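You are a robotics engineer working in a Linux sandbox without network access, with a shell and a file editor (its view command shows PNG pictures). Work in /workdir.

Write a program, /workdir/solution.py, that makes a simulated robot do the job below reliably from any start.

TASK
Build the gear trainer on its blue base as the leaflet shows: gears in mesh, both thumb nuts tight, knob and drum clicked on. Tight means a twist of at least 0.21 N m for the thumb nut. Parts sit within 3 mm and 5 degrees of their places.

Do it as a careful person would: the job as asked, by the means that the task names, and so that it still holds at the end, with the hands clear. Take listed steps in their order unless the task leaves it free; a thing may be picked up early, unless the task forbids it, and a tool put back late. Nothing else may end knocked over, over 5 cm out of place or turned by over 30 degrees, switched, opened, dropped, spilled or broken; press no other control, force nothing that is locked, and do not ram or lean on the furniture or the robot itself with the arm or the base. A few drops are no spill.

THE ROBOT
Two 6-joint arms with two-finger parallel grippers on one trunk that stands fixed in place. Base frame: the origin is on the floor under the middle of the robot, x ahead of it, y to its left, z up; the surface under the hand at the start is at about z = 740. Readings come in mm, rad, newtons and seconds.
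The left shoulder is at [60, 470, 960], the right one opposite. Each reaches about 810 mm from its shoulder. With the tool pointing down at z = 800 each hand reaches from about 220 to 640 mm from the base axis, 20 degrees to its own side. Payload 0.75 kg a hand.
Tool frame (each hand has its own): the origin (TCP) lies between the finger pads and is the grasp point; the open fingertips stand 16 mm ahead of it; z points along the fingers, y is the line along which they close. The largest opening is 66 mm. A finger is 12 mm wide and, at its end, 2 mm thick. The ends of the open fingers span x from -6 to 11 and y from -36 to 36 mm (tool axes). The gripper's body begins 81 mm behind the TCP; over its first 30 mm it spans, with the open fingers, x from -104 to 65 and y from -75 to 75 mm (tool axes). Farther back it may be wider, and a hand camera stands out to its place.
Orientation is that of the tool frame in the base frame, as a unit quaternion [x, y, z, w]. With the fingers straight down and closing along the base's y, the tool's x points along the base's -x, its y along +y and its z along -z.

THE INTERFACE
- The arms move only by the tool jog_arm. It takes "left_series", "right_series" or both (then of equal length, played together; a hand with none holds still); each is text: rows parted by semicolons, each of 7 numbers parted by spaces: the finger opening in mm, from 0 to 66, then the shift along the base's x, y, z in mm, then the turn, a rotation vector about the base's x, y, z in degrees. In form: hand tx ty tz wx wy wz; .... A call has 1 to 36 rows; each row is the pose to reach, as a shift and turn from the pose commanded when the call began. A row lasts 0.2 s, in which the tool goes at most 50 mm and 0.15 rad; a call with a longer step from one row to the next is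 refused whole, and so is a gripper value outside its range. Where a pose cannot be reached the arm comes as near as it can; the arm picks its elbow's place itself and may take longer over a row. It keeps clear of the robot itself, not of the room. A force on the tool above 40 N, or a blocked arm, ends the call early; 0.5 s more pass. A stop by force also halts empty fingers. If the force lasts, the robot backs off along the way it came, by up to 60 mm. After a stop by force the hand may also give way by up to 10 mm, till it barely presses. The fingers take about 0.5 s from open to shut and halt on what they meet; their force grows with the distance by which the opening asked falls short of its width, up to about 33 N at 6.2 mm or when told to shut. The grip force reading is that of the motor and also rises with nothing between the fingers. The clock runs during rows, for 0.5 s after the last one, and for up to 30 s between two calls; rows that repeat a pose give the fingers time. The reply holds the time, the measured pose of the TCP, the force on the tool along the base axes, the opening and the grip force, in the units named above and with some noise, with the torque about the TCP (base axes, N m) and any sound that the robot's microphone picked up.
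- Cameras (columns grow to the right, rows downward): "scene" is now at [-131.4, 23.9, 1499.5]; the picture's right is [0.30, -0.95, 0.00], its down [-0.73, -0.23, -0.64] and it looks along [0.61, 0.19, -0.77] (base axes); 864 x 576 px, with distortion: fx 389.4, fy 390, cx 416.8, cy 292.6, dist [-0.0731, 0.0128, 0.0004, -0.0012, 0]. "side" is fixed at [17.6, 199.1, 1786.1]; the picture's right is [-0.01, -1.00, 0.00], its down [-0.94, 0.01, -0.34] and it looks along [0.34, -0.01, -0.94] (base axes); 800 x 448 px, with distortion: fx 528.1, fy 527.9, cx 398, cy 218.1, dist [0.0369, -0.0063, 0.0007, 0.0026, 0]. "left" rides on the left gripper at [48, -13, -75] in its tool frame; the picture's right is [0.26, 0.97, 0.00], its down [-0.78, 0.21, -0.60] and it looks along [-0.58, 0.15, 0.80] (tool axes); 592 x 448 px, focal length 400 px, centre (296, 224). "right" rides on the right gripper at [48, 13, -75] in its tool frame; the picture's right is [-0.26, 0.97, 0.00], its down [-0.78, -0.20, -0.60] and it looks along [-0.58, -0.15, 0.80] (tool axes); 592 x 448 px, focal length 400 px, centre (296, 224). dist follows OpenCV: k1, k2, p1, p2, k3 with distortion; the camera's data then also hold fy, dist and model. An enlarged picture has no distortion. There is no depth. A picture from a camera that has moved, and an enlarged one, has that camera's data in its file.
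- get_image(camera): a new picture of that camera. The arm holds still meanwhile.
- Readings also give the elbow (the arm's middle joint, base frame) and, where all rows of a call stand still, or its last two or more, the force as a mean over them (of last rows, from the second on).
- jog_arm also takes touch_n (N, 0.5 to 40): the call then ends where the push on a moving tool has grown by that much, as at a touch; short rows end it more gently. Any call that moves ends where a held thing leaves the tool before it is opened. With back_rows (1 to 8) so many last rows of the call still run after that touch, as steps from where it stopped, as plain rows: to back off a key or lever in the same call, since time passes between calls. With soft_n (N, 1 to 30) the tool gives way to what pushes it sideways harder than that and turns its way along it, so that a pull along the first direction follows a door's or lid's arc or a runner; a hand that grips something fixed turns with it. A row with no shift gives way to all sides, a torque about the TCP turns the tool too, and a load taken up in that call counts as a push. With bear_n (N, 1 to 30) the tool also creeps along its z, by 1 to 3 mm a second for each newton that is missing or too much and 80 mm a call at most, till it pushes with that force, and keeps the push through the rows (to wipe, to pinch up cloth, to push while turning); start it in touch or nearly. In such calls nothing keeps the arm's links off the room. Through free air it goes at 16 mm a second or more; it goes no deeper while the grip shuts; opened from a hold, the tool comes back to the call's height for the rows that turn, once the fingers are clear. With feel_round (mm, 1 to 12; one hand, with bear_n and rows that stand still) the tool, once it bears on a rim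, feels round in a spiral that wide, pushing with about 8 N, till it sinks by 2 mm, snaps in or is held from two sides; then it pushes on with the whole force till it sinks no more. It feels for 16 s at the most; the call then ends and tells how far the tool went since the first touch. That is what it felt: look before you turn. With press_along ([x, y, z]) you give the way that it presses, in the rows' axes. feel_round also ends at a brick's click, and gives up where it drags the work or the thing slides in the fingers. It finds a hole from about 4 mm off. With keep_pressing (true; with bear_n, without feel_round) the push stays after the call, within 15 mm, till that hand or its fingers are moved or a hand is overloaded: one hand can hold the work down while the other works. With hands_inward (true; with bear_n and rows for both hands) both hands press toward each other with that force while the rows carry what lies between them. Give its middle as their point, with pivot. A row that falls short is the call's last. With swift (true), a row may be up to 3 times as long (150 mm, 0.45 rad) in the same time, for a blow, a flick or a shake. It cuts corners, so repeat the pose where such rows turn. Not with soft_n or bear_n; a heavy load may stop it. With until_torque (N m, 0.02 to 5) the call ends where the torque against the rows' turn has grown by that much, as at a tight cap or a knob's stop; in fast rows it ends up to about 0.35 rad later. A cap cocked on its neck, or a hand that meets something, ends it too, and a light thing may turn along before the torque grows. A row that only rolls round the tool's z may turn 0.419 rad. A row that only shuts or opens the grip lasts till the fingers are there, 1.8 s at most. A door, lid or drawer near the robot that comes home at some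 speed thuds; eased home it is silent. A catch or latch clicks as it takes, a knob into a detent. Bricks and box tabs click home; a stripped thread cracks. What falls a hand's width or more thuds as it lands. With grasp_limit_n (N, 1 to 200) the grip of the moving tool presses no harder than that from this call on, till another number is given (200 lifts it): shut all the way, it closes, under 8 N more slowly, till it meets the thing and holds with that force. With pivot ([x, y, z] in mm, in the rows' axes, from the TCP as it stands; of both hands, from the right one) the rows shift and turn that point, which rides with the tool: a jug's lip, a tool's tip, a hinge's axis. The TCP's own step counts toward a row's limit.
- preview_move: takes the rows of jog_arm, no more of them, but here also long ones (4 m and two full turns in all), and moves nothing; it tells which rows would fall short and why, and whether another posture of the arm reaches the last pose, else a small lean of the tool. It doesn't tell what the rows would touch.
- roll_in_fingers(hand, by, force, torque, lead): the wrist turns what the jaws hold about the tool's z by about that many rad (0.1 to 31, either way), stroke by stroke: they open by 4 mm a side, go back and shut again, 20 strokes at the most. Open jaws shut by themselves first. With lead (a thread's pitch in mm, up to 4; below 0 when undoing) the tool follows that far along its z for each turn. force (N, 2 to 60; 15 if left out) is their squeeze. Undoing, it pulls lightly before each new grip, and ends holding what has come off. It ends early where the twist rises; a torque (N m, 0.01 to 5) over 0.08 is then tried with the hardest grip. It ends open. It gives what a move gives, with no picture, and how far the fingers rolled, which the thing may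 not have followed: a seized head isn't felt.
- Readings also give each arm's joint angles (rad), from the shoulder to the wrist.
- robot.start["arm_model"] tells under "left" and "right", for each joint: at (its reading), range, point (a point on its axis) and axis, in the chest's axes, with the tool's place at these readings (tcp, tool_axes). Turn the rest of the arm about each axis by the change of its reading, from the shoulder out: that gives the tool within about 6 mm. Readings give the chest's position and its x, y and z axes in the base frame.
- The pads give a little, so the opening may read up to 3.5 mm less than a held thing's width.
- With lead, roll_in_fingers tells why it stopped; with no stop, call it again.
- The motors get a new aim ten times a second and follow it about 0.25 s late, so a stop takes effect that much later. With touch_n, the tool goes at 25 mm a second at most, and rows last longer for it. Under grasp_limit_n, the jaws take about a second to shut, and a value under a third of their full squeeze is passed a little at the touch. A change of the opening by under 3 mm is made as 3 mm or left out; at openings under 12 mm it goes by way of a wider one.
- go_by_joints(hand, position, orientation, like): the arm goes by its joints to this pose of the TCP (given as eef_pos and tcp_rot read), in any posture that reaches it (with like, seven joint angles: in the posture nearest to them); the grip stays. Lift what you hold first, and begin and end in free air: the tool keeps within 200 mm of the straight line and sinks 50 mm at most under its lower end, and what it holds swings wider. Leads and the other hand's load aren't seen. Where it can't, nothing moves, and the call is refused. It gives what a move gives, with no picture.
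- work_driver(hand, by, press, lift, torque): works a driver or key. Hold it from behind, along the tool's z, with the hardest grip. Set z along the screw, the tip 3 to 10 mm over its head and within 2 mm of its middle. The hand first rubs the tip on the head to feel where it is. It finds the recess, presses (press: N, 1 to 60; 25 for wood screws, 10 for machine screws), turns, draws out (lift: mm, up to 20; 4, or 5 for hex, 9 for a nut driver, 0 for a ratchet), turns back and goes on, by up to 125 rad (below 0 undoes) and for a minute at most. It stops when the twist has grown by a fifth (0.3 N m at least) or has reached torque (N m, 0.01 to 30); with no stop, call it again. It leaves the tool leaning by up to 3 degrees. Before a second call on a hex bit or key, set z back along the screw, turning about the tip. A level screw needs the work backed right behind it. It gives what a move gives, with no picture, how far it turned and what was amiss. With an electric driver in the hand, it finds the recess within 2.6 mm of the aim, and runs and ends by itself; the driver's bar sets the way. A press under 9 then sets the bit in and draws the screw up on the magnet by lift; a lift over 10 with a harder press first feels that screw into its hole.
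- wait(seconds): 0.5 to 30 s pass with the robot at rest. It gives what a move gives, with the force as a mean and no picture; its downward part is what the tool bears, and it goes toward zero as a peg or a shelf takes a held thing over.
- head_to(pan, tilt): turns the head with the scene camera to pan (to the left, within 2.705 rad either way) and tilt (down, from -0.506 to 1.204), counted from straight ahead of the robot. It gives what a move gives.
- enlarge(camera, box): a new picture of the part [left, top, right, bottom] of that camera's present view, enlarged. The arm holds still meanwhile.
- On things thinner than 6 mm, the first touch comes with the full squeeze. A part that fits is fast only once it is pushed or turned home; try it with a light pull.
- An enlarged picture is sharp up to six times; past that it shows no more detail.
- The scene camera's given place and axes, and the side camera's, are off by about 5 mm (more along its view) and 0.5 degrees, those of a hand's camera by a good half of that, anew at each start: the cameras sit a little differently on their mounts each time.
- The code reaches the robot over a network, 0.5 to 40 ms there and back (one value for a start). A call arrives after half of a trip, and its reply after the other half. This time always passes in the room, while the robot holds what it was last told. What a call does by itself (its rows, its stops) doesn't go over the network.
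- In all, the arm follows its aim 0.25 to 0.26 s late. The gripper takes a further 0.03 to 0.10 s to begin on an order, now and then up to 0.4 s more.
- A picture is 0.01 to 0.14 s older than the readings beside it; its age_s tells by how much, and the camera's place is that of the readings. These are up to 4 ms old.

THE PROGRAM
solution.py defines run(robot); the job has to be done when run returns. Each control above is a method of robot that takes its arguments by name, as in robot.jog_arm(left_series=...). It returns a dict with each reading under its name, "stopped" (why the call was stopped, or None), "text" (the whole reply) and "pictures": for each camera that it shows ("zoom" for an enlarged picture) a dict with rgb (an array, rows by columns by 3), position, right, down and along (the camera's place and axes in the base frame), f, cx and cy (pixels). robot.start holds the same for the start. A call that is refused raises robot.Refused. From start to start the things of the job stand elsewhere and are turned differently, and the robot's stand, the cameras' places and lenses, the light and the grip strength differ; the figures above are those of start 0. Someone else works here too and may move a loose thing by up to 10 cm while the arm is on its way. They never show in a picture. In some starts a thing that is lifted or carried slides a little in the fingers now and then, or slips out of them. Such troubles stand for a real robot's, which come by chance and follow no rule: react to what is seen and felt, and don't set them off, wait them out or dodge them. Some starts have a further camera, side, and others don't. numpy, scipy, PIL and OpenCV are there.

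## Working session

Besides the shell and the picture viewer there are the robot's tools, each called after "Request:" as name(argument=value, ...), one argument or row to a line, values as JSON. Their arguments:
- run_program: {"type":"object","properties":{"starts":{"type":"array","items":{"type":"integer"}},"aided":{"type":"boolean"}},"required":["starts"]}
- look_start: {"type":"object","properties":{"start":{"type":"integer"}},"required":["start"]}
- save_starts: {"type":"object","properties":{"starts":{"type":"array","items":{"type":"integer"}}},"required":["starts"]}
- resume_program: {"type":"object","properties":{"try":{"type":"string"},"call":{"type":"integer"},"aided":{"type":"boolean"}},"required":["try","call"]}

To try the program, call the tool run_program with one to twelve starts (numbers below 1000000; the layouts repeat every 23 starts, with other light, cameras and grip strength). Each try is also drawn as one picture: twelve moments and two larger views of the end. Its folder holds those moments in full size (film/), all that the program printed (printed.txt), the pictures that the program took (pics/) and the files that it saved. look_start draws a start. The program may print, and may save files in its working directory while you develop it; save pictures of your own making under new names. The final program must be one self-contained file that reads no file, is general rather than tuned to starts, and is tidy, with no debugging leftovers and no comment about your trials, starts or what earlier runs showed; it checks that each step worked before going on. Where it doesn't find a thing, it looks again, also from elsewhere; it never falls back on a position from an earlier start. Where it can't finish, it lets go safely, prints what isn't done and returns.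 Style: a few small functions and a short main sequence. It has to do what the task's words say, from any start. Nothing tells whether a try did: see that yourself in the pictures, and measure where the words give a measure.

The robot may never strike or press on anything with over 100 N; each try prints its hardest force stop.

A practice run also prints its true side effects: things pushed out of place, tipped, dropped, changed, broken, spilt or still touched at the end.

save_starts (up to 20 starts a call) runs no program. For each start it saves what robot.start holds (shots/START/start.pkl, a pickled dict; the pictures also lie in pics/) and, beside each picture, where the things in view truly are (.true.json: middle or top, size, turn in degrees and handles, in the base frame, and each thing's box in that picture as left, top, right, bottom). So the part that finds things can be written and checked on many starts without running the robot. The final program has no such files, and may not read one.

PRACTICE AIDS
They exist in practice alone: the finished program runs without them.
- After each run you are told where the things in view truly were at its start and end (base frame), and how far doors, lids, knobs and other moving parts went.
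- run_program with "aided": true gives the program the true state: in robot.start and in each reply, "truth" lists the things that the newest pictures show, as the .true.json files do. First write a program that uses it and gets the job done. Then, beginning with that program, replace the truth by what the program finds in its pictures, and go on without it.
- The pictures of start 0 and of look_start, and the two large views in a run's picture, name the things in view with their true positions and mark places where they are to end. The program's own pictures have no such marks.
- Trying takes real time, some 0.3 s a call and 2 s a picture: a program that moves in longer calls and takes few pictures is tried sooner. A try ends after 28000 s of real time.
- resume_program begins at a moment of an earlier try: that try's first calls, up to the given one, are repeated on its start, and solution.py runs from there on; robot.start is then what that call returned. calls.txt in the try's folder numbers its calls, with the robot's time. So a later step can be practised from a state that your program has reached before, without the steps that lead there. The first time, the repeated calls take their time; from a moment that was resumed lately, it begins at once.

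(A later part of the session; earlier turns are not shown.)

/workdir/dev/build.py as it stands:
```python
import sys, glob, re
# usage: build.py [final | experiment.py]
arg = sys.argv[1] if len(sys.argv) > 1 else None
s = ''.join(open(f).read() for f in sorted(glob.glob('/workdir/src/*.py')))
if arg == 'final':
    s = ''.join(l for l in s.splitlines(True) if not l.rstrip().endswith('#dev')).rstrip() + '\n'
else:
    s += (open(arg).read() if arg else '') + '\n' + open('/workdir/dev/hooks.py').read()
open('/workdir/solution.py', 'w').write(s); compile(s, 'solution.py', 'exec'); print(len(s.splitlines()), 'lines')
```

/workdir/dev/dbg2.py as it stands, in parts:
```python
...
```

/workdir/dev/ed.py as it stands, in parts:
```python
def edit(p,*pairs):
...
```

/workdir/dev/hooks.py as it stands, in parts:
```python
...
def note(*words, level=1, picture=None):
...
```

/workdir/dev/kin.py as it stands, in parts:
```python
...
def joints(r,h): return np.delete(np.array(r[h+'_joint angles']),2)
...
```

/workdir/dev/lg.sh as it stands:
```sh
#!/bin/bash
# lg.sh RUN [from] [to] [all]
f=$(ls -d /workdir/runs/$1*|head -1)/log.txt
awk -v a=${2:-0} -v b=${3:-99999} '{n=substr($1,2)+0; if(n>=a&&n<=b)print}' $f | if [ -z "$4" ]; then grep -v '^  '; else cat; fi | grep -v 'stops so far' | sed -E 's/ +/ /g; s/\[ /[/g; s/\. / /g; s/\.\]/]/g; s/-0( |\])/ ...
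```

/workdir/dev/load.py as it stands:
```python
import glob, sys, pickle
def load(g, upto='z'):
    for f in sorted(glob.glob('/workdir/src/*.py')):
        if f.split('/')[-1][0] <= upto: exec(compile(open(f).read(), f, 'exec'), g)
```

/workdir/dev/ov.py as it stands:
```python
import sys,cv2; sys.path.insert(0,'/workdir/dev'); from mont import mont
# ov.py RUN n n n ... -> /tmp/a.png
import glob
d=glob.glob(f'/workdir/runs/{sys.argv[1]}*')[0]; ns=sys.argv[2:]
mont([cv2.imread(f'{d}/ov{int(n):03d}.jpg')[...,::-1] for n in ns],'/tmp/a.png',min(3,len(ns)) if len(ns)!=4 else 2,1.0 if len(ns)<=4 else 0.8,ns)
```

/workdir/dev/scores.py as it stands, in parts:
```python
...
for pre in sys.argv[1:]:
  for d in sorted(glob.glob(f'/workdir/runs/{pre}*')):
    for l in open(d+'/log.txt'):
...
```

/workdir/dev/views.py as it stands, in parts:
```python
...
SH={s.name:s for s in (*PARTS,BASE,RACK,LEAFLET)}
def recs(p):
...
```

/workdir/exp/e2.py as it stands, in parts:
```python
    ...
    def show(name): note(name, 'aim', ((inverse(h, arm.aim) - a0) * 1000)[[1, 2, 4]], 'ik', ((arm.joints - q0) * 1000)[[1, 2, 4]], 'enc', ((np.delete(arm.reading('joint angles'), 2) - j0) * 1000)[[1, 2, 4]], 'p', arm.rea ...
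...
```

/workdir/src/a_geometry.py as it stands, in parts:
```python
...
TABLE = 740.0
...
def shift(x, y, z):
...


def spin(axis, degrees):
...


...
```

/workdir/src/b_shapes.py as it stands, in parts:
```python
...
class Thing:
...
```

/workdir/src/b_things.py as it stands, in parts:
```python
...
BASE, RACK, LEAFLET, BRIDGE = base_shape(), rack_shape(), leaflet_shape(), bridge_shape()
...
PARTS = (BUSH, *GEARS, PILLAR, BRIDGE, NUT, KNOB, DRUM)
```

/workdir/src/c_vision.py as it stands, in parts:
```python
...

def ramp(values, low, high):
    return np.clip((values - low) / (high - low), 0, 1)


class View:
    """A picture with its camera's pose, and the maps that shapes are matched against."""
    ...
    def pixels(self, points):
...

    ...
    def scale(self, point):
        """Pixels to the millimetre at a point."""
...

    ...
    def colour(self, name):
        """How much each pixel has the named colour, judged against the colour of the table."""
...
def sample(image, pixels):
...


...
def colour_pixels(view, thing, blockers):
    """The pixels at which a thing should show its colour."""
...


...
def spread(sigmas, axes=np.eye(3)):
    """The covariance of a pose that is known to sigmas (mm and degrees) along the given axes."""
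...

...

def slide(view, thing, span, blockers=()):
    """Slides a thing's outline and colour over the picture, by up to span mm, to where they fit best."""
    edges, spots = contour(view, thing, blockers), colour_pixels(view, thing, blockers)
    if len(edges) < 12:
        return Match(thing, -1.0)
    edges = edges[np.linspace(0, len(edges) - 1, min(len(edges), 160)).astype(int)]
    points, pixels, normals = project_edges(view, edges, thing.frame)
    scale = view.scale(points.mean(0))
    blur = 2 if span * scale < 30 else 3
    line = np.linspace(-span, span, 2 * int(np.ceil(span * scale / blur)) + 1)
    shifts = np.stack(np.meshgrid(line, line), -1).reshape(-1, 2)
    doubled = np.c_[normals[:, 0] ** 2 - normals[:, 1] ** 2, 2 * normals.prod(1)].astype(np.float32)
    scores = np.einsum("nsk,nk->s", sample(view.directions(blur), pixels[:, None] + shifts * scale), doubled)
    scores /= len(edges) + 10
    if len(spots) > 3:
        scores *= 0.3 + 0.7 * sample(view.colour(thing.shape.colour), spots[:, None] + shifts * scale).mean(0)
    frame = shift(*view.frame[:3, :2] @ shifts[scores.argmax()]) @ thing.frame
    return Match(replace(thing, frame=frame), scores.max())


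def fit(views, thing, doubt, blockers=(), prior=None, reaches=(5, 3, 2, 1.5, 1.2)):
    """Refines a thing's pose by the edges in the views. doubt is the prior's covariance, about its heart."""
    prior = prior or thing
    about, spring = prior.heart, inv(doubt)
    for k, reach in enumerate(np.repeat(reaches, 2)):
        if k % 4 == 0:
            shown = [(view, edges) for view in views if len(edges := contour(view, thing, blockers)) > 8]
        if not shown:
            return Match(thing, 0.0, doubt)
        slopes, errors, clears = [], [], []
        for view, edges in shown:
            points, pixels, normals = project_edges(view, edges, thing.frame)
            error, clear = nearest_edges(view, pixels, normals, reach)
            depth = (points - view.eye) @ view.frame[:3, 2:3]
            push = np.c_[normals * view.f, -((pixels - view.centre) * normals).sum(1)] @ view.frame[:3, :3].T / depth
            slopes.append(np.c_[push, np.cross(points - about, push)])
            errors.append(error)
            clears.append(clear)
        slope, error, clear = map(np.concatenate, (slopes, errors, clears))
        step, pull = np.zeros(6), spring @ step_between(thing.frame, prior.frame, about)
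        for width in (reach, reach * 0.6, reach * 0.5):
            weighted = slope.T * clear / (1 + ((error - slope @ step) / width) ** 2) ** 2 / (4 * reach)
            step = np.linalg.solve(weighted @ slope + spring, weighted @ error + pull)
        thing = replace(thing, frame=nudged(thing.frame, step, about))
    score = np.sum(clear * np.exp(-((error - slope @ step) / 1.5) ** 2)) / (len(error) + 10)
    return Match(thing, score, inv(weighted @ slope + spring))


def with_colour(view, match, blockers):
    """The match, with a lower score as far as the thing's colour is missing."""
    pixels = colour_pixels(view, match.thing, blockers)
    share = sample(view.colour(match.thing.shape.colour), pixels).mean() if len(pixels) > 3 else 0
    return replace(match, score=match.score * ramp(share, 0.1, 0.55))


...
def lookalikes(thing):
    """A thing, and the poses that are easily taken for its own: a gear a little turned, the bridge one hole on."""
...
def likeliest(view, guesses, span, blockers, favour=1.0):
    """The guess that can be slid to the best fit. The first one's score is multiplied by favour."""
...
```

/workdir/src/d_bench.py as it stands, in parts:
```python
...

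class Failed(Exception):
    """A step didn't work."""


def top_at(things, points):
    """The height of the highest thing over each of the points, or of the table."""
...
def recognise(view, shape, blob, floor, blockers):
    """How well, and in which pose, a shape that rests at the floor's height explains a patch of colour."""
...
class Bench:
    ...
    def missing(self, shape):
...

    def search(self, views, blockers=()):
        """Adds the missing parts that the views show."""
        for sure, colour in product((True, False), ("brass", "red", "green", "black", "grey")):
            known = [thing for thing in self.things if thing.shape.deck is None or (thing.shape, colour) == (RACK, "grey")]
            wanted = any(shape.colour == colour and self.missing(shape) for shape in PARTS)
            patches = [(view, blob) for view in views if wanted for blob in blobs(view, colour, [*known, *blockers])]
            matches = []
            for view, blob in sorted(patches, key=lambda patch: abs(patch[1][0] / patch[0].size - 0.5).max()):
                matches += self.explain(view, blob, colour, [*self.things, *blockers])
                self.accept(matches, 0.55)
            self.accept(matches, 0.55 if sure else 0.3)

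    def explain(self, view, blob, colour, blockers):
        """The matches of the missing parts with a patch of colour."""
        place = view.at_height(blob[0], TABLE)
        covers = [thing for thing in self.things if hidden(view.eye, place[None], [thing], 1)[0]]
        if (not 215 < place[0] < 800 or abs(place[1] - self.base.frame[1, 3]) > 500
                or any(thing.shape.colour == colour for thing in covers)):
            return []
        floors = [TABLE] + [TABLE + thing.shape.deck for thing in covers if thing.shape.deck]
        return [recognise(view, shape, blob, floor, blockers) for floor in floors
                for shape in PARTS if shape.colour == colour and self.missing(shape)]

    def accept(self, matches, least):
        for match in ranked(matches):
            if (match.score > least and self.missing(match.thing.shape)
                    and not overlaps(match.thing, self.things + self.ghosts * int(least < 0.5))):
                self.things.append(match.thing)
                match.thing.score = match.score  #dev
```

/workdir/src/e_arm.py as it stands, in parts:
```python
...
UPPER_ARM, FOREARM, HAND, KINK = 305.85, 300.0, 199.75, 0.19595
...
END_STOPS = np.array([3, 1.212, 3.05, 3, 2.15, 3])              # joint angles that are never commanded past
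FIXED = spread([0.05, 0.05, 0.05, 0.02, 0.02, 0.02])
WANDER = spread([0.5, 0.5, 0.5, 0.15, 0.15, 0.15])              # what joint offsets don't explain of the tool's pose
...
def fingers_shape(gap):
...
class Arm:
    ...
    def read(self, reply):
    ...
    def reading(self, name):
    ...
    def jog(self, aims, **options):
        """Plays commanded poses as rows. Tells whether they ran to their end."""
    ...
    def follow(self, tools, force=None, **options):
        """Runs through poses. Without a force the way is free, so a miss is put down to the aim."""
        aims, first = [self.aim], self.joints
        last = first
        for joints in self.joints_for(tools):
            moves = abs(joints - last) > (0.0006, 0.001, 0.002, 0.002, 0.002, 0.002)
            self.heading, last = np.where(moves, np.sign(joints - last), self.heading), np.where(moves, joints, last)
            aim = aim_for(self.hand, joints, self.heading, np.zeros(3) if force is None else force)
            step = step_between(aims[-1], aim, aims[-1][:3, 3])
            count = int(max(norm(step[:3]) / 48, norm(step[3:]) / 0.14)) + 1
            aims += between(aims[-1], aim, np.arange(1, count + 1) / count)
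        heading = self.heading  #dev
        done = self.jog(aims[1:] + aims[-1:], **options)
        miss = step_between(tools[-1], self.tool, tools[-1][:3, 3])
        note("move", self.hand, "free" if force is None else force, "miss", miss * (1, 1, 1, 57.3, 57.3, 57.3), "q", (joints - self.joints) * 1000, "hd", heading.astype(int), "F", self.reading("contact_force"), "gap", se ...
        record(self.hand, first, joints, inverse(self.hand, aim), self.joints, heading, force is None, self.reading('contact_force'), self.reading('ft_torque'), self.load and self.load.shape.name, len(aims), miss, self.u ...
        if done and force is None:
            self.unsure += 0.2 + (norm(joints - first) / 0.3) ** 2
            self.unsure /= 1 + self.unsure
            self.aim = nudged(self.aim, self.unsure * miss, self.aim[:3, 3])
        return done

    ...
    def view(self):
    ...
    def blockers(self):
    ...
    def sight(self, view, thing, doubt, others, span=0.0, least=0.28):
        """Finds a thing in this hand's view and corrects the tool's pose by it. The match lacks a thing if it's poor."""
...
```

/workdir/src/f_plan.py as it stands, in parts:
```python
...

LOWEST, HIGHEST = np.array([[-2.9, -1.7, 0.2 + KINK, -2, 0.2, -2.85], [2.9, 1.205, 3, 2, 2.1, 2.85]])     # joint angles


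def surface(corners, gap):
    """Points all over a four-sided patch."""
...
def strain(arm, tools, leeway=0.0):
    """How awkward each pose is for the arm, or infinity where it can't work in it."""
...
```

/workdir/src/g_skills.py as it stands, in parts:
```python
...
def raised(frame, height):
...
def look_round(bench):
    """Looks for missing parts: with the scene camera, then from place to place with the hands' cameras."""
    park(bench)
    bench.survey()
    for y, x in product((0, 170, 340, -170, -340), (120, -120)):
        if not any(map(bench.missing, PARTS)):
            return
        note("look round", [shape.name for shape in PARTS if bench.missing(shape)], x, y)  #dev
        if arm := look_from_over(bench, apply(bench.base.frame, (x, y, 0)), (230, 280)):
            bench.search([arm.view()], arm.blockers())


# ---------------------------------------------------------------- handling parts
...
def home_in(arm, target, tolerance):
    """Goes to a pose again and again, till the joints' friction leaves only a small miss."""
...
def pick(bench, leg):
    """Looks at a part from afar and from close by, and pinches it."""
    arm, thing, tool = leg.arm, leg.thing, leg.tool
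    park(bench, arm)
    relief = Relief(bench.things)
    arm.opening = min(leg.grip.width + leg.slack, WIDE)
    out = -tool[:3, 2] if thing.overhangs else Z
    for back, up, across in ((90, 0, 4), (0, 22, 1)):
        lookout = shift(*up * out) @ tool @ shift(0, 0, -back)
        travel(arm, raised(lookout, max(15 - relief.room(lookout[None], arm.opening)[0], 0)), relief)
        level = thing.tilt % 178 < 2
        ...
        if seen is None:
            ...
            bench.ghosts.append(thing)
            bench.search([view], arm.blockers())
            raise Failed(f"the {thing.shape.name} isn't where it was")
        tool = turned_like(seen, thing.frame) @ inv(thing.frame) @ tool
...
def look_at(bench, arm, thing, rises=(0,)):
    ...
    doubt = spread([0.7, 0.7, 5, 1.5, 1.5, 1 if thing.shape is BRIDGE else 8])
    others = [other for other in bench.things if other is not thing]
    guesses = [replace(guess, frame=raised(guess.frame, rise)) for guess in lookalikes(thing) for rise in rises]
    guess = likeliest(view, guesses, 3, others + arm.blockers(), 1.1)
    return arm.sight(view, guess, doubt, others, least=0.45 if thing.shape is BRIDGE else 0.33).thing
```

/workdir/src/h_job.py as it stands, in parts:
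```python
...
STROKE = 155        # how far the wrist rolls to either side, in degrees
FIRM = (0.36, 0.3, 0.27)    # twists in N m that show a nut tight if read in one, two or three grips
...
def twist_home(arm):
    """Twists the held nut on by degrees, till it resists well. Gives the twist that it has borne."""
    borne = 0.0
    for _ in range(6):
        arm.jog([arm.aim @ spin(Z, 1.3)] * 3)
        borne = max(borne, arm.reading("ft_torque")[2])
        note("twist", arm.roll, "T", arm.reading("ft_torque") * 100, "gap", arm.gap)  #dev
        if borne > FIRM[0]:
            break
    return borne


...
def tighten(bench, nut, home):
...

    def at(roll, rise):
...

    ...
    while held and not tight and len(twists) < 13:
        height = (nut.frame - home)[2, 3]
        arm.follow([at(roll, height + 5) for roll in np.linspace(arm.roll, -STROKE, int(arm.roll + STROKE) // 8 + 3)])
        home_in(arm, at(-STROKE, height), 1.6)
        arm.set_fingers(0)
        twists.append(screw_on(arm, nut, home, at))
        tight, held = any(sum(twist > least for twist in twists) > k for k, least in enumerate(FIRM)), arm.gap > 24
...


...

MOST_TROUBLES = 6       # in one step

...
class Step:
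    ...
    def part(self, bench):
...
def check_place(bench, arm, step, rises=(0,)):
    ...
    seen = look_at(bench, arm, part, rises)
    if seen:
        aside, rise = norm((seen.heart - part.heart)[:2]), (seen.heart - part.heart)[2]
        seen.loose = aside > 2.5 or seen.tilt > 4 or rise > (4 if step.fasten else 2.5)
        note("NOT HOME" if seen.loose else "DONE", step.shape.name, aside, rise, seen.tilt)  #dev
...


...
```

```bash
cd /workdir && python dev/build.py && bash dev/lg.sh 025_start46 168 190 | cut -c1-260 | head -60
```

```text
1807 lines
c170 t344 sight left base span 2.09 rough 0.77 score 0.80 off [0 0.1 -0.1 0 0 0 ] [ov061 n170]
c170 t344 load left green gear first 0.72 score 0.72 off (tool) [0 0 0 0 0 0.1] [ov062 n170]
c172 t348 sink aim 11.50 at [0.2 0 12 0 0 -0.2] F [1.2 -1.8 3.5]
c173 t350 sink aim -3 at [0.8 -1.1 -0.5 -0.2 -0.1 -0.1] F [7.1 -7.5 9.2]
c177 t354 sight left base span 2.28 rough 0.22 score 0.79 off [-0.2 0 -0.1 0 0 0 ] [ov063 n177]
c177 t354 sight left green gear span 12.81 rough 0.58 score 0.72 off [-0.4 0 0.1 0.1 0.2 -0.3] [ov064 n177]
c177 t354 DONE green gear 0.37 0.06 0.20
c177 t354 CHECKPOINT 6 cpu 80.80
c177 t354 LEG pillar 104.00 [423.3 -62.9 761.4] tilt 0.19 left 2.09 last lean 25.07 slack 18
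c180 t366 sight left pillar span 20 rough 0.24 score 0.30 off [1.2 4.2 0 0 0 0 ] [ov065 n180]
c182 t369 sight left pillar span 5 rough 0.22 score 0.12 off [0.2 -0.4 0 0 0 0.1] [ov066 n182]
c182 t369 TROUBLE the pillar isn't where it was
c182 t369 CHECKPOINT 6 cpu 85.49
c182 t369 LEG pillar 104.00 [483.5 -106.1 761.4] tilt 0.20 left 6.70 last lean 45.20 slack 18
c187 t391 sight left pillar span 20 rough 0.73 score 0.76 off [-0.3 0.6 -0.2 0 0 0 ] [ov067 n187]
c189 t394 sight left pillar span 5 rough 0.23 score 0.75 off [0.3 -0.3 0 0 0 0 ] [ov068 n189]
```

```bash
cd /workdir && python dev/ov.py 025_start46 65 66 67 68
```

```text
(no output)
```

View /tmp/a.png

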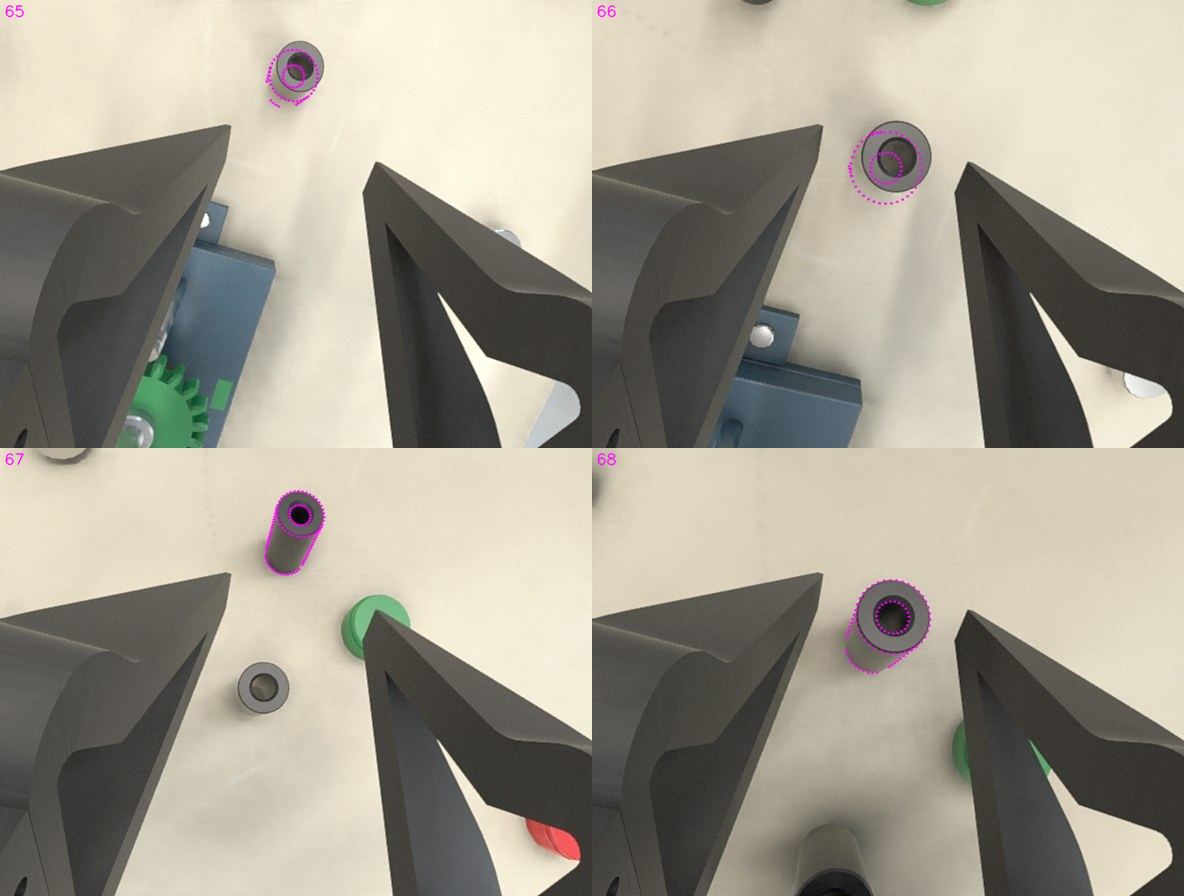

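```bash
cd /workdir && cat dev/views.py; ls runs 2>/dev/null | tail -5; ls; cat dev/tr.sh dev/replay.py dev/ck.py
```

```text
import sys,glob,json; sys.path.insert(0,'/workdir/dev')
from load import *; load(globals())
from PIL import Image
from dbg2 import overlay; from mont import mont
np.set_printoptions(precision=2,suppress=True,linewidth=200)
SH={s.name:s for s in (*PARTS,BASE,RACK,LEAFLET)}
def recs(p):
    f=open(p,'rb')
    while True:
        try: yield pickle.load(f)
        except EOFError: return
def getview(run,ov):
    """view, thing, blockers of an overlay"""
    r=[r for r in recs(f'/workdir/runs/{run}/views.pkl') if r[0]==ov][0]
    calls=[int(l.split()[0]) for l in open(f'/workdir/runs/{run}/calls.txt') if l.split()[-1] in('get_image','enlarge')]
    pngs=sorted((p for p in glob.glob(f'/workdir/runs/{run}/pics/*.png') if '/000_' not in p),key=lambda p:int(p.split('/')[-1].split('_')[0]))
    png=pngs[calls.index(r[1])]
    v=View(dict(rgb=np.array(Image.open(png).convert('RGB')),f=r[3],cx=r[4][0],cy=r[4][1]),r[2])
    import re
    gap=66
    for l in open(f'/workdir/runs/{run}/log.txt'):
        m=re.match(r'\s*c(\d+) .*gap (\S+)',l)
        if m and int(m[1])<=r[1]: gap=float(m[2])
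    mk=lambda n,f: Thing(fingers_shape(gap) if n=='fingers' else SH[n],f)
    return v,mk(*r[5][0]),[mk(*b) for b in r[6]]
def crop(v,t,half=60,k=4,over=None):
    u,w=v.pixels(t.heart).astype(int); a=overlay(globals(),v,[t] if over else [],[],k)
    a=np.pad(a,((half*k,)*2,(half*k,)*2,(0,0))); return a[w*k:(w+2*half)*k,u*k:(u+2*half)*k]
025_start50
025_start53
025_start55
026_start53
027_start53
dev
exp
old
pics
runs
shots
solution.py
src
start0
#!/bin/bash
# tr.sh RUNPREFIX : troubles per start
for d in /workdir/runs/$1*; do r=$(basename $d); echo "== $r"; /workdir/dev/lg.sh $r | grep -E "TROUBLE|NOT HOME|WAIT|FAST|TEXT|CRASH|look round" | grep -vE "torque grew|snap|left the tool" | cut -c1-150 | head -${2:-14}; done
"""Replays the survey of a run from its saved pictures: python dev/replay.py RUNPREFIX..."""
exec(open('/workdir/dev/views.py').read())
import time, os
def pic(path):
    j=json.load(open(path[:-3]+'json')); j=j.get('camera',j) if isinstance(j.get('camera'),dict) else j
    return dict({k:(np.array(v) if isinstance(v,list) else v) for k,v in j.items()},rgb=np.array(Image.open(path).convert('RGB')))
class Replay:
    def __init__(s,run):
        s.files=sorted((p for p in glob.glob(f'{run}/pics/*.png') if '/000_' not in p),key=lambda p:int(p.split('/')[-1].split('_')[0]))
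    def get_image(s,camera): return dict(pictures={camera:pic(s.files.pop(0))})
    def enlarge(s,camera,box): return dict(pictures={'zoom':pic(s.files.pop(0))})
def truth(n):
    th={}
    for c in ('scene','side','left','right'):
        try:
            for t in json.load(open(f'/workdir/shots/{n}/pics/000_{c}.true.json'))['things']: th[(t['name'],tuple(t['centre']))]=t
        except FileNotFoundError: pass
    return list(th.values())
def centre(t): c=t.shape.corners; return apply(t.frame,(c.min(0)+c.max(0))/2)
def check(run):
    n=int(run.split('start')[1]); t0=time.time(); b=Bench(Replay(run),[]); b.find_fixtures(); b.survey(); T=truth(n%23); E=[]
    for t in b.loose():
        c=[u for u in T if t.shape.name in u['name']]; u=min(c,key=lambda u:norm(centre(t)-u['centre'])) if c else dict(centre=centre(t),tilt=0); E.append((t,centre(t)-u['centre'],u['tilt']))
    m=np.median([e[1] for e in E],0)
    print(run[14:],f'{time.time()-t0:.0f}s found',len(E),'missing',[s.name for s in PARTS if b.missing(s)],'offset',m.round(1),'min score',round(min(t.score for t in b.loose()),2),flush=True)
    for t,e,tl in E:
        if norm(e-m)>5 or abs(t.tilt-tl)>5 or t.score<.45: print('    ',t.shape.name,centre(t).round(),(e-m).round(1),round(t.tilt),tl,round(t.score,2))
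    return b
if __name__=='__main__' and len(sys.argv)>1:
    for p in sys.argv[1:]:
        for run in sorted(glob.glob(f'/workdir/runs/{p}*')): check(run)
exec(open('/workdir/dev/views.py').read())
import time
note=lambda *a,**k: None
def bench_at(run,call):
    arms,rest,things,left,_=pickle.load(open(f'/workdir/runs/{run}/ck{call:04d}.pkl','rb'))
    full=lambda t: t and Thing(SH[t[0]],t[1],t[2])
    b=object.__new__(Bench); b.ghosts=[]; vars(b).update(rest,robot=None,things=[full(t) for t in things],arms=[]); b.base,b.rack=b.things[:2]
    for st in arms:
        a=object.__new__(Arm); vars(a).update(st,robot=None,load=full(st['load'])); b.arms.append(a)
    return b,leaflet_steps()[16-left:]
```

```bash
cd /workdir && nproc && cat > dev/colours.py <<'EOF'
"""colour statistics of good hand-camera sightings"""
exec(open('/workdir/dev/views.py').read())
import re, multiprocessing as mp
def one(run):
    out=[]
    calls=[int(l.split()[0]) for l in open(f'/workdir/runs/{run}/calls.txt') if l.split()[-1] in('get_image','enlarge')]
    pngs=sorted((p for p in glob.glob(f'/workdir/runs/{run}/pics/*.png') if '/000_' not in p),key=lambda p:int(p.split('/')[-1].split('_')[0]))
    R={r[0]:r for r in recs(f'/workdir/runs/{run}/views.pkl')}
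    gap=66
    for l in open(f'/workdir/runs/{run}/log.txt'):
        m=re.match(r'\s*c(\d+) .*gap (\S+)',l)
        if m: gap=float(m[2])
        m=re.search(r'(sight|load) (left|right) (.*?) (span|first) .*score (\S+) .*\[ov(\d+)',l)
        if not m or m[3] in('base','rack'): continue
        r=R[int(m[6])]
        v=View(dict(rgb=np.array(Image.open(pngs[calls.index(r[1])]).convert('RGB')),f=r[3],cx=r[4][0],cy=r[4][1]),r[2])
        mk=lambda n,f: Thing(fingers_shape(gap) if n=='fingers' else SH[n],f)
        t,B=mk(*r[5][0]),[mk(*b) for b in r[6]]
        px=colour_pixels(v,t,B)
        if len(px)<4: out.append((run,int(m[6]),m[1],m[3],float(m[5]),np.nan,np.full(3,np.nan),t.frame[2,3])); continue
        tint=np.log((sample(v.rgb,px[None])[0]+6)/v.table_colour)
        out.append((run,int(m[6]),m[1],m[3],float(m[5]),sample(v.colour(t.shape.colour),px).mean(),np.median(tint,0),t.frame[2,3]))
    return out
runs=[p.split('/')[-1] for pre in sys.argv[1:] for p in sorted(glob.glob(f'/workdir/runs/{pre}*'))]
with mp.Pool(4) as p: A=sum(p.map(one,runs),[])
pickle.dump(A,open('/tmp/colours.pkl','wb'))
for kind in('sight','load'):
  for name in sorted({a[3] for a in A}):
    S=[a for a in A if a[2]==kind and a[3]==name]; G=[a for a in S if a[4]>.5]
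    print(kind,name,len(S),'score pct',np.percentile([a[4] for a in S],[1,5,25,50]),'share pct',np.nanpercentile([a[5] for a in G],[1,5,25,50]),'tint g',np.nanpercentile([a[6][1] for a in G],[1,25,50,75,99]))
EOF
time python dev/colours.py 024 025
```

```text
2
sight bridge 54 score pct [0.19 0.51 0.6  0.68] share pct [0.59 0.73 0.96 1.  ] tint g [-0.36 -0.18 -0.06  0.03  0.23]
sight bush 372 score pct [0.02 0.45 0.61 0.68] share pct [0.77 0.77 0.95 1.  ] tint g [-0.8  -0.56 -0.47 -0.29  0.24]
sight drum 65 score pct [0.57 0.61 0.66 0.68] share pct [0.96 1.   1.   1.  ] tint g [-0.73 -0.58 -0.5  -0.42 -0.27]
sight green gear 60 score pct [0.54 0.58 0.66 0.7 ] share pct [0.96 0.98 1.   1.  ] tint g [-0.55 -0.43 -0.37 -0.3  -0.2 ]
sight knob 64 score pct [0.65 0.65 0.69 0.71] share pct [0.98 1.   1.   1.  ] tint g [-1.62 -1.37 -1.29 -1.   -0.75]
sight pillar 126 score pct [0.2  0.41 0.6  0.68] share pct [0.03 0.33 0.9  0.99] tint g [-1.71 -1.49 -1.34 -1.21 -0.82]
sight red gear 56 score pct [0.5  0.51 0.66 0.69] share pct [0.79 0.88 0.99 1.  ] tint g [-1.86 -1.5  -1.4  -1.33 -1.12]
sight thumb nut 181 score pct [0.43 0.48 0.55 0.6 ] share pct [0.11 0.24 0.73 0.86] tint g [-0.9  -0.68 -0.54 -0.3   0.33]
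sight white gear 68 score pct [0.02 0.18 0.5  0.54] share pct [0.   0.02 0.23 0.53] tint g [-0.37 -0.19 -0.14 -0.09  0.  ]
load bridge 32 score pct [0.51 0.54 0.61 0.67] share pct [0.52 0.59 0.91 0.98] tint g [-0.36 -0.31 -0.26 -0.16  0.08]
load bush 254 score pct [0.13 0.52 0.59 0.64] share pct [0.67 0.77 0.85 0.95] tint g [-1.04 -0.86 -0.74 -0.57  0.36]
load drum 39 score pct [0.45 0.51 0.54 0.58] share pct [0.8  0.96 1.   1.  ] tint g [-0.85 -0.75 -0.61 -0.58 -0.24]
load green gear 47 score pct [0.5  0.52 0.56 0.59] share pct [0.96 0.99 1.   1.  ] tint g [-0.6  -0.45 -0.34 -0.26 -0.2 ]
load knob 36 score pct [0.52 0.54 0.57 0.6 ] share pct [1. 1. 1. 1.] tint g [-1.7  -1.5  -1.06 -0.99 -0.81]
load pillar 84 score pct [0.51 0.53 0.57 0.61] share pct [0.   0.21 0.83 0.92] tint g [-1.82 -1.59 -1.42 -1.27 -0.77]
load red gear 46 score pct [0.36 0.5  0.59 0.64] share pct [0.84 0.98 1.   1.  ] tint g [-1.72 -1.54 -1.49 -1.31 -1.22]
load thumb nut 71 score pct [0.39 0.42 0.47 0.51] share pct [0.04 0.07 0.5  0.69] tint g [-0.89 -0.81 -0.55  0.04  0.29]
load white gear 45 score pct [0.3  0.31 0.44 0.49] share pct [0.01 0.01 0.2  0.29] tint g [-0.4  -0.33 -0.22 -0.11  0.01]
real	0m40.351s
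user	1m7.952s
sys	0m3.172s
```

```bash
cd /workdir && cat > dev/colours2.py <<'EOF'
"""foreign colour share and slide robustness by colour weight"""
exec(open('/workdir/dev/views.py').read())
import re, multiprocessing as mp, inspect
src=open('/workdir/src/c_vision.py').read(); s=src[src.index('def slide('):src.index('def fit(')]
exec(s.replace('def slide(view, thing, span, blockers=())','def slide2(view, thing, span, blockers, w)').replace('0.3 + 0.7 *','1 - w + w *'))
def one(run):
    out=[]; rng=np.random.default_rng(1)
    calls=[int(l.split()[0]) for l in open(f'/workdir/runs/{run}/calls.txt') if l.split()[-1] in('get_image','enlarge')]
    pngs=sorted((p for p in glob.glob(f'/workdir/runs/{run}/pics/*.png') if '/000_' not in p),key=lambda p:int(p.split('/')[-1].split('_')[0]))
    R={r[0]:r for r in recs(f'/workdir/runs/{run}/views.pkl')}
    gap=66
    for l in open(f'/workdir/runs/{run}/log.txt'):
        m=re.match(r'\s*c(\d+) .*gap (\S+)',l)
        if m: gap=float(m[2])
        m=re.search(r'(sight) (left|right) (.*?) (span|first) .*score (\S+) .*\[ov(\d+)',l)
        if not m or m[3] in('base','rack') or float(m[5])<.4: continue
        r=R[int(m[6])]
        v=View(dict(rgb=np.array(Image.open(pngs[calls.index(r[1])]).convert('RGB')),f=r[3],cx=r[4][0],cy=r[4][1]),r[2])
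        mk=lambda n,f: Thing(fingers_shape(gap) if n=='fingers' else SH[n],f)
        t,B=mk(*r[5][0]),[mk(*b) for b in r[6]]
        px=colour_pixels(v,t,B)
        if len(px)<4: continue
        foreign=sample(sum(v.colour(n) for n in('blue','brass','red','green') if n!=t.shape.colour),px).mean()
        errs=[0,0,0]
        if t.shape.colour in('grey','black'):
            g=replace(t,frame=shift(*rng.uniform(-6,6,2),0)@t.frame)
            errs=[norm(v.pixels(slide2(v,g,20,B,w).thing.heart)-v.pixels(t.heart))/v.scale(t.heart) for w in(0,.3,.7)]
        out.append((run,int(m[6]),m[3],float(m[5]),foreign,errs))
    return out
runs=[p.split('/')[-1] for pre in sys.argv[1:] for p in sorted(glob.glob(f'/workdir/runs/{pre}*'))]
with mp.Pool(2) as p: A=sum(p.map(one,runs),[])
for name in sorted({a[2] for a in A}):
    S=[a for a in A if a[2]==name]
    print(name,len(S),'foreign',np.percentile([a[4] for a in S],[50,95,99,100]),'bad slides',(np.array([a[5] for a in S])>2.5).sum(0),[(a[0],a[1],a[3],round(float(a[4]),2)) for a in S if a[4]>.35][:5])
EOF
time python dev/colours2.py 024 025
```

```text
bridge 52 foreign [0.   0.   0.17 0.34] bad slides [2 2 2] []
bush 361 foreign [0.   0.   0.   0.05] bad slides [0 0 0] []
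drum 65 foreign [0. 0. 0. 0.] bad slides [0 0 0] []
green gear 60 foreign [0. 0. 0. 0.] bad slides [0 0 0] []
knob 64 foreign [0. 0. 0. 0.] bad slides [0 0 0] []
pillar 120 foreign [0.   0.05 0.09 0.12] bad slides [0 0 2] []
red gear 52 foreign [0. 0. 0. 0.] bad slides [0 0 0] []
thumb nut 179 foreign [0.   0.   0.   0.02] bad slides [0 0 0] []
white gear 63 foreign [0. 0. 0. 0.] bad slides [1 0 0] []
real	0m38.474s
user	1m10.985s
sys	0m1.630s
```

```bash
cd /workdir && cat > /tmp/e1.py <<'EOF'
exec(open('/workdir/dev/ed.py').read())
edit('c_vision.py',
('''def ramp(values''','''VIVID = ("blue", "brass", "red", "green")       # grey and black change much with gloss


def ramp(values'''),
('''        scores *= 0.3 + 0.7 * sample(view.colour(thing.shape.colour), spots[:, None] + shifts * scale).mean(0)
''','''        lacking = 1 - sample(view.colour(thing.shape.colour), spots[:, None] + shifts * scale).mean(0)
        scores *= 1 - lacking * (0.7 if thing.shape.colour in VIVID else 0.3)
'''),
('''def with_colour(view, match, blockers):
    """The match, with a lower score as far as the thing's colour is missing."""
    pixels = colour_pixels(view, match.thing, blockers)
    share = sample(view.colour(match.thing.shape.colour), pixels).mean() if len(pixels) > 3 else 0
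    return replace(match, score=match.score * ramp(share, 0.1, 0.55))
''','''def share_of(colours, view, thing, blockers):
    """How much of a thing shows in any of the colours."""
    pixels = colour_pixels(view, thing, blockers)
    return sample(sum(map(view.colour, colours)), pixels).mean() if len(pixels) > 3 else 0


def with_colour(view, match, blockers):
    """The match, with a lower score as far as the thing's colour is missing."""
    share = share_of([match.thing.shape.colour], view, match.thing, blockers)
    return replace(match, score=match.score * ramp(share, 0.1, 0.55))
'''))
edit('d_bench.py',
('''    def search(self, views, blockers=()):
        """Adds the missing parts that the views show."""
        for sure, colour in product((True, False), ("brass", "red", "green", "black", "grey")):
''','''    def search(self, views, blockers=(), bars=(SURE, LIKELY)):
        """Adds the missing parts that the views show, the clearest first."""
        for least, colour in product(bars, ("brass", "red", "green", "black", "grey")):
'''),
('''                self.accept(matches, 0.55)
            self.accept(matches, 0.55 if sure else 0.3)
''','''                self.accept(matches, SURE)
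            self.accept(matches, least)
'''),
('''        floors = [TABLE] + [TABLE + thing.shape.deck for thing in covers if thing.shape.deck]
        return [recognise(view, shape, blob, floor, blockers) for floor in floors
                for shape in PARTS if shape.colour == colour and self.missing(shape)]
''','''        decks = [thing for thing in covers if thing.shape.deck]
        floors = [TABLE] + [TABLE + thing.shape.deck for thing in decks]
        matches = [(recognise(view, shape, blob, floor, blockers), floor) for floor in floors
                   for shape in PARTS if shape.colour == colour and self.missing(shape)]
        return [match for match, floor in matches if match.thing and top_at(decks, match.thing.heart) > floor - 1]
'''),
('''self.things + self.ghosts * int(least < 0.5))''','''self.things + self.ghosts * int(least < SURE))'''),
('''class Failed(Exception):''','''SURE, LIKELY = 0.55, 0.3        # scores of matches


class Failed(Exception):'''))
edit('e_arm.py',
('''FIXED = spread(''','''LOWEST = np.array([-2.9, -1.7, 0.2 + KINK, -2, 0.2, -2.85])     # the joint angles that it works between
HIGHEST = np.array([2.9, 1.205, 3, 2, 2.1, 2.85])
FIXED = spread('''),
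('''        if done and force is None:
''','''        if done and force is None and (joints < END_STOPS).all() and joints[2] > LOWEST[2] - 0.05:
'''))
edit('f_plan.py',
('''LOWEST, HIGHEST = np.array([[-2.9, -1.7, 0.2 + KINK, -2, 0.2, -2.85], [2.9, 1.205, 3, 2, 2.1, 2.85]])     # joint angles


''',''))
edit('g_skills.py',
('''    for back, up, across in ((90, 0, 4), (0, 22, 1)):
''','''    afar = (90, 0, 4) if np.isfinite(strain(arm, (tool @ shift(0, 0, -90))[None], 0.02)[0]) else (0, 70, 4)
    for back, up, across in (afar, (0, 22, 1)):
'''),
('''            bench.search([view], arm.blockers())
            raise''','''            bench.search([view], arm.blockers(), [SURE])
            raise'''),
('''            bench.search([arm.view()], arm.blockers())
''','''            bench.search([arm.view()], arm.blockers())
    bench.ghosts.clear()
'''),
('''    others = [other for other in bench.things if other is not thing]
    guesses = [replace(guess, frame=raised(guess.frame, rise)) for guess in lookalikes(thing) for rise in rises]
    guess = likeliest(view, guesses, 3, others + arm.blockers(), 1.1)
    return arm.sight(view, guess, doubt, others, least=0.45 if thing.shape is BRIDGE else 0.33).thing
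''','''    others = [other for other in bench.things if other is not thing]
    guesses = [replace(guess, frame=raised(guess.frame, rise)) for guess in lookalikes(thing) for rise in rises]
    guess = likeliest(view, guesses, 3, others + arm.blockers(), 1.1)
    seen = arm.sight(view, guess, doubt, others, least=0.45 if thing.shape is BRIDGE else 0.33).thing
    if seen and share_of(set(VIVID) - {seen.shape.colour}, view, seen, others + arm.blockers()) < 0.25:
        return seen
'''))
edit('h_job.py',
('''    borne = 0.0
    for _ in range(6):
        arm.jog([arm.aim @ spin(Z, 1.3)] * 3)
        borne = max(borne, arm.reading("ft_torque")[2])
        note("twist", arm.roll, "T", arm.reading("ft_torque") * 100, "gap", arm.gap)  #dev
        if borne > FIRM[0]:
            break
    return borne
''','''    borne = arm.reading("ft_torque")[2]
    for _ in range(6):
        if borne > FIRM[0]:
            break
        arm.jog([arm.aim @ spin(Z, 1.3)] * 3)
        borne = max(borne, arm.reading("ft_torque")[2])
        note("twist", arm.roll, "T", arm.reading("ft_torque") * 100, "gap", arm.gap)  #dev
    return borne
'''),
('''        height = (nut.frame - home)[2, 3]
        arm.follow([at(roll, height + 5) for roll in np.linspace(arm.roll, -STROKE, int(arm.roll + STROKE) // 8 + 3)])
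        home_in(arm, at(-STROKE, height), 1.6)
''','''        height = (nut.frame - home)[2, 3]
        start = (-STROKE, 0, -50, 40, -100)[np.count_nonzero(twists) % 5]      # a grip that slips is changed
        arm.follow([at(roll, height + 5) for roll in np.linspace(arm.roll, start, int(abs(arm.roll - start)) // 8 + 3)])
        home_in(arm, at(start, height), 1.6)
'''),
('''    if seen:
        aside, rise = norm((seen.heart - part.heart)[:2]), (seen.heart - part.heart)[2]
''','''    if seen and (rise := (seen.heart - part.heart)[2]) > -4:
        aside = norm((seen.heart - part.heart)[:2])
'''),
('MOST_TROUBLES = 6 ','MOST_TROUBLES = 10'))
EOF
python /tmp/e1.py && python dev/build.py && for r in runs/024* runs/025*; do grep -h "DONE" $r/log.txt; done | awk '{print $(NF-1)}' | sort -n | sed -n '1,8p;$p' | xargs; time python dev/replay.py 024 025
```

```text
1825 lines
-8.80 -6.41 -3.62 -3.35 -3.11 -3.02 -2.83 -1.85 1.95
024_start11 15s found 16 missing [] offset [-17.8   9.4   0.3] min score 0.48
     bush [369. 196. 749.] [-5.8 -0.4  0.3] 0 0 0.77
     bush [292. 213. 749.] [-5.7 -2.1  0.3] 0 0 0.73
     white gear [631. 141. 772.] [-4.6  3.8  0.1] 37 36 0.48
024_start23 11s found 16 missing [] offset [-3.5 -3.4  0.3] min score 0.63
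024_start26 15s found 16 missing [] offset [-0.4  6.   0.3] min score 0.55
     pillar [ 510. -321.  761.] [ 5.3  0.4 -0.9] 0 0 0.77
024_start27 33s found 16 missing [] offset [-6.1  8.3  0.4] min score 0.47
024_start28 11s found 16 missing [] offset [-19.2  -4.5   0.3] min score 0.64
024_start29 11s found 16 missing [] offset [8.8 7.8 0.4] min score 0.6
024_start31 16s found 16 missing [] offset [-0.9  1.1  0.4] min score 0.42
     white gear [604. 346. 772.] [-0.1  1.  -0.2] 39 36 0.42
024_start32 16s found 16 missing [] offset [-2.7  7.4  0.2] min score 0.66
024_start33 13s found 16 missing [] offset [7.  3.  0.3] min score 0.65
024_start34 20s found 16 missing [] offset [-5.6  5.4  0.5] min score 0.48
025_start27 29s found 16 missing [] offset [-6.1  8.3  0.4] min score 0.48
025_start28 10s found 16 missing [] offset [-19.2  -4.5   0.3] min score 0.64
025_start29 11s found 16 missing [] offset [8.8 7.8 0.4] min score 0.61
025_start33 12s found 16 missing [] offset [7.  3.  0.3] min score 0.65
025_start46 11s found 16 missing [] offset [-0.5 -3.9  0.2] min score 0.66
025_start47 9s found 16 missing [] offset [4.3 2.6 0.2] min score 0.62
025_start48 20s found 16 missing [] offset [ 0.5 -7.   0.1] min score 0.62
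025_start50 31s found 16 missing [] offset [-3.6 -0.9  0.2] min score 0.42
     red gear [531.   3. 756.] [-1.7 -0.3 -0. ] 103 104 0.42
025_start53 12s found 16 missing [] offset [ 2.9 -1.2  0.5] min score 0.63
025_start55 16s found 16 missing [] offset [-8.9  7.7  0.2] min score 0.62
real	5m24.063s
user	5m19.583s
sys	0m5.743s
```

```bash
cd /workdir && grep -H "DONE" runs/02[345]*/log.txt | awk '$(NF-1) < -1.8' | cut -c1-120; sed -i 's/SURE, LIKELY = 0.55, 0.3  /SURE, LIKELY = 0.55, 0.35 /' src/d_bench.py; grep -n "SURE, LIKELY =" src/d_bench.py
```

```text
runs/023_start30/log.txt:c96 t186 DONE bush 0.34 -2.79 0.05
runs/024_start11/log.txt:c199 t406 DONE green gear 0.24 -1.85 0.34
runs/024_start32/log.txt:c62 t138 DONE bush 0.70 -3.02 0.15
runs/024_start32/log.txt:c188 t374 DONE green gear 0.21 -3.62 0.25
runs/025_start28/log.txt:c295 t614 DONE bridge 0.35 -8.80 0.30
runs/025_start28/log.txt:c396 t808 DONE bush 0.43 -3.11 0.33
runs/025_start28/log.txt:c774 t1683 DONE drum 1.33 -6.41 0.19
runs/025_start53/log.txt:c110 t242 DONE bush 0.79 -3.35 0.15
runs/025_start55/log.txt:c71 t176 DONE bush 0.48 -2.83 0.14
3:SURE, LIKELY = 0.55, 0.35       # scores of matches
```

```bash
cd /workdir && sed -i 's/\[2\]) > -4:/[2]) > -5:/' src/h_job.py && python dev/build.py
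```

```text
1825 lines
```

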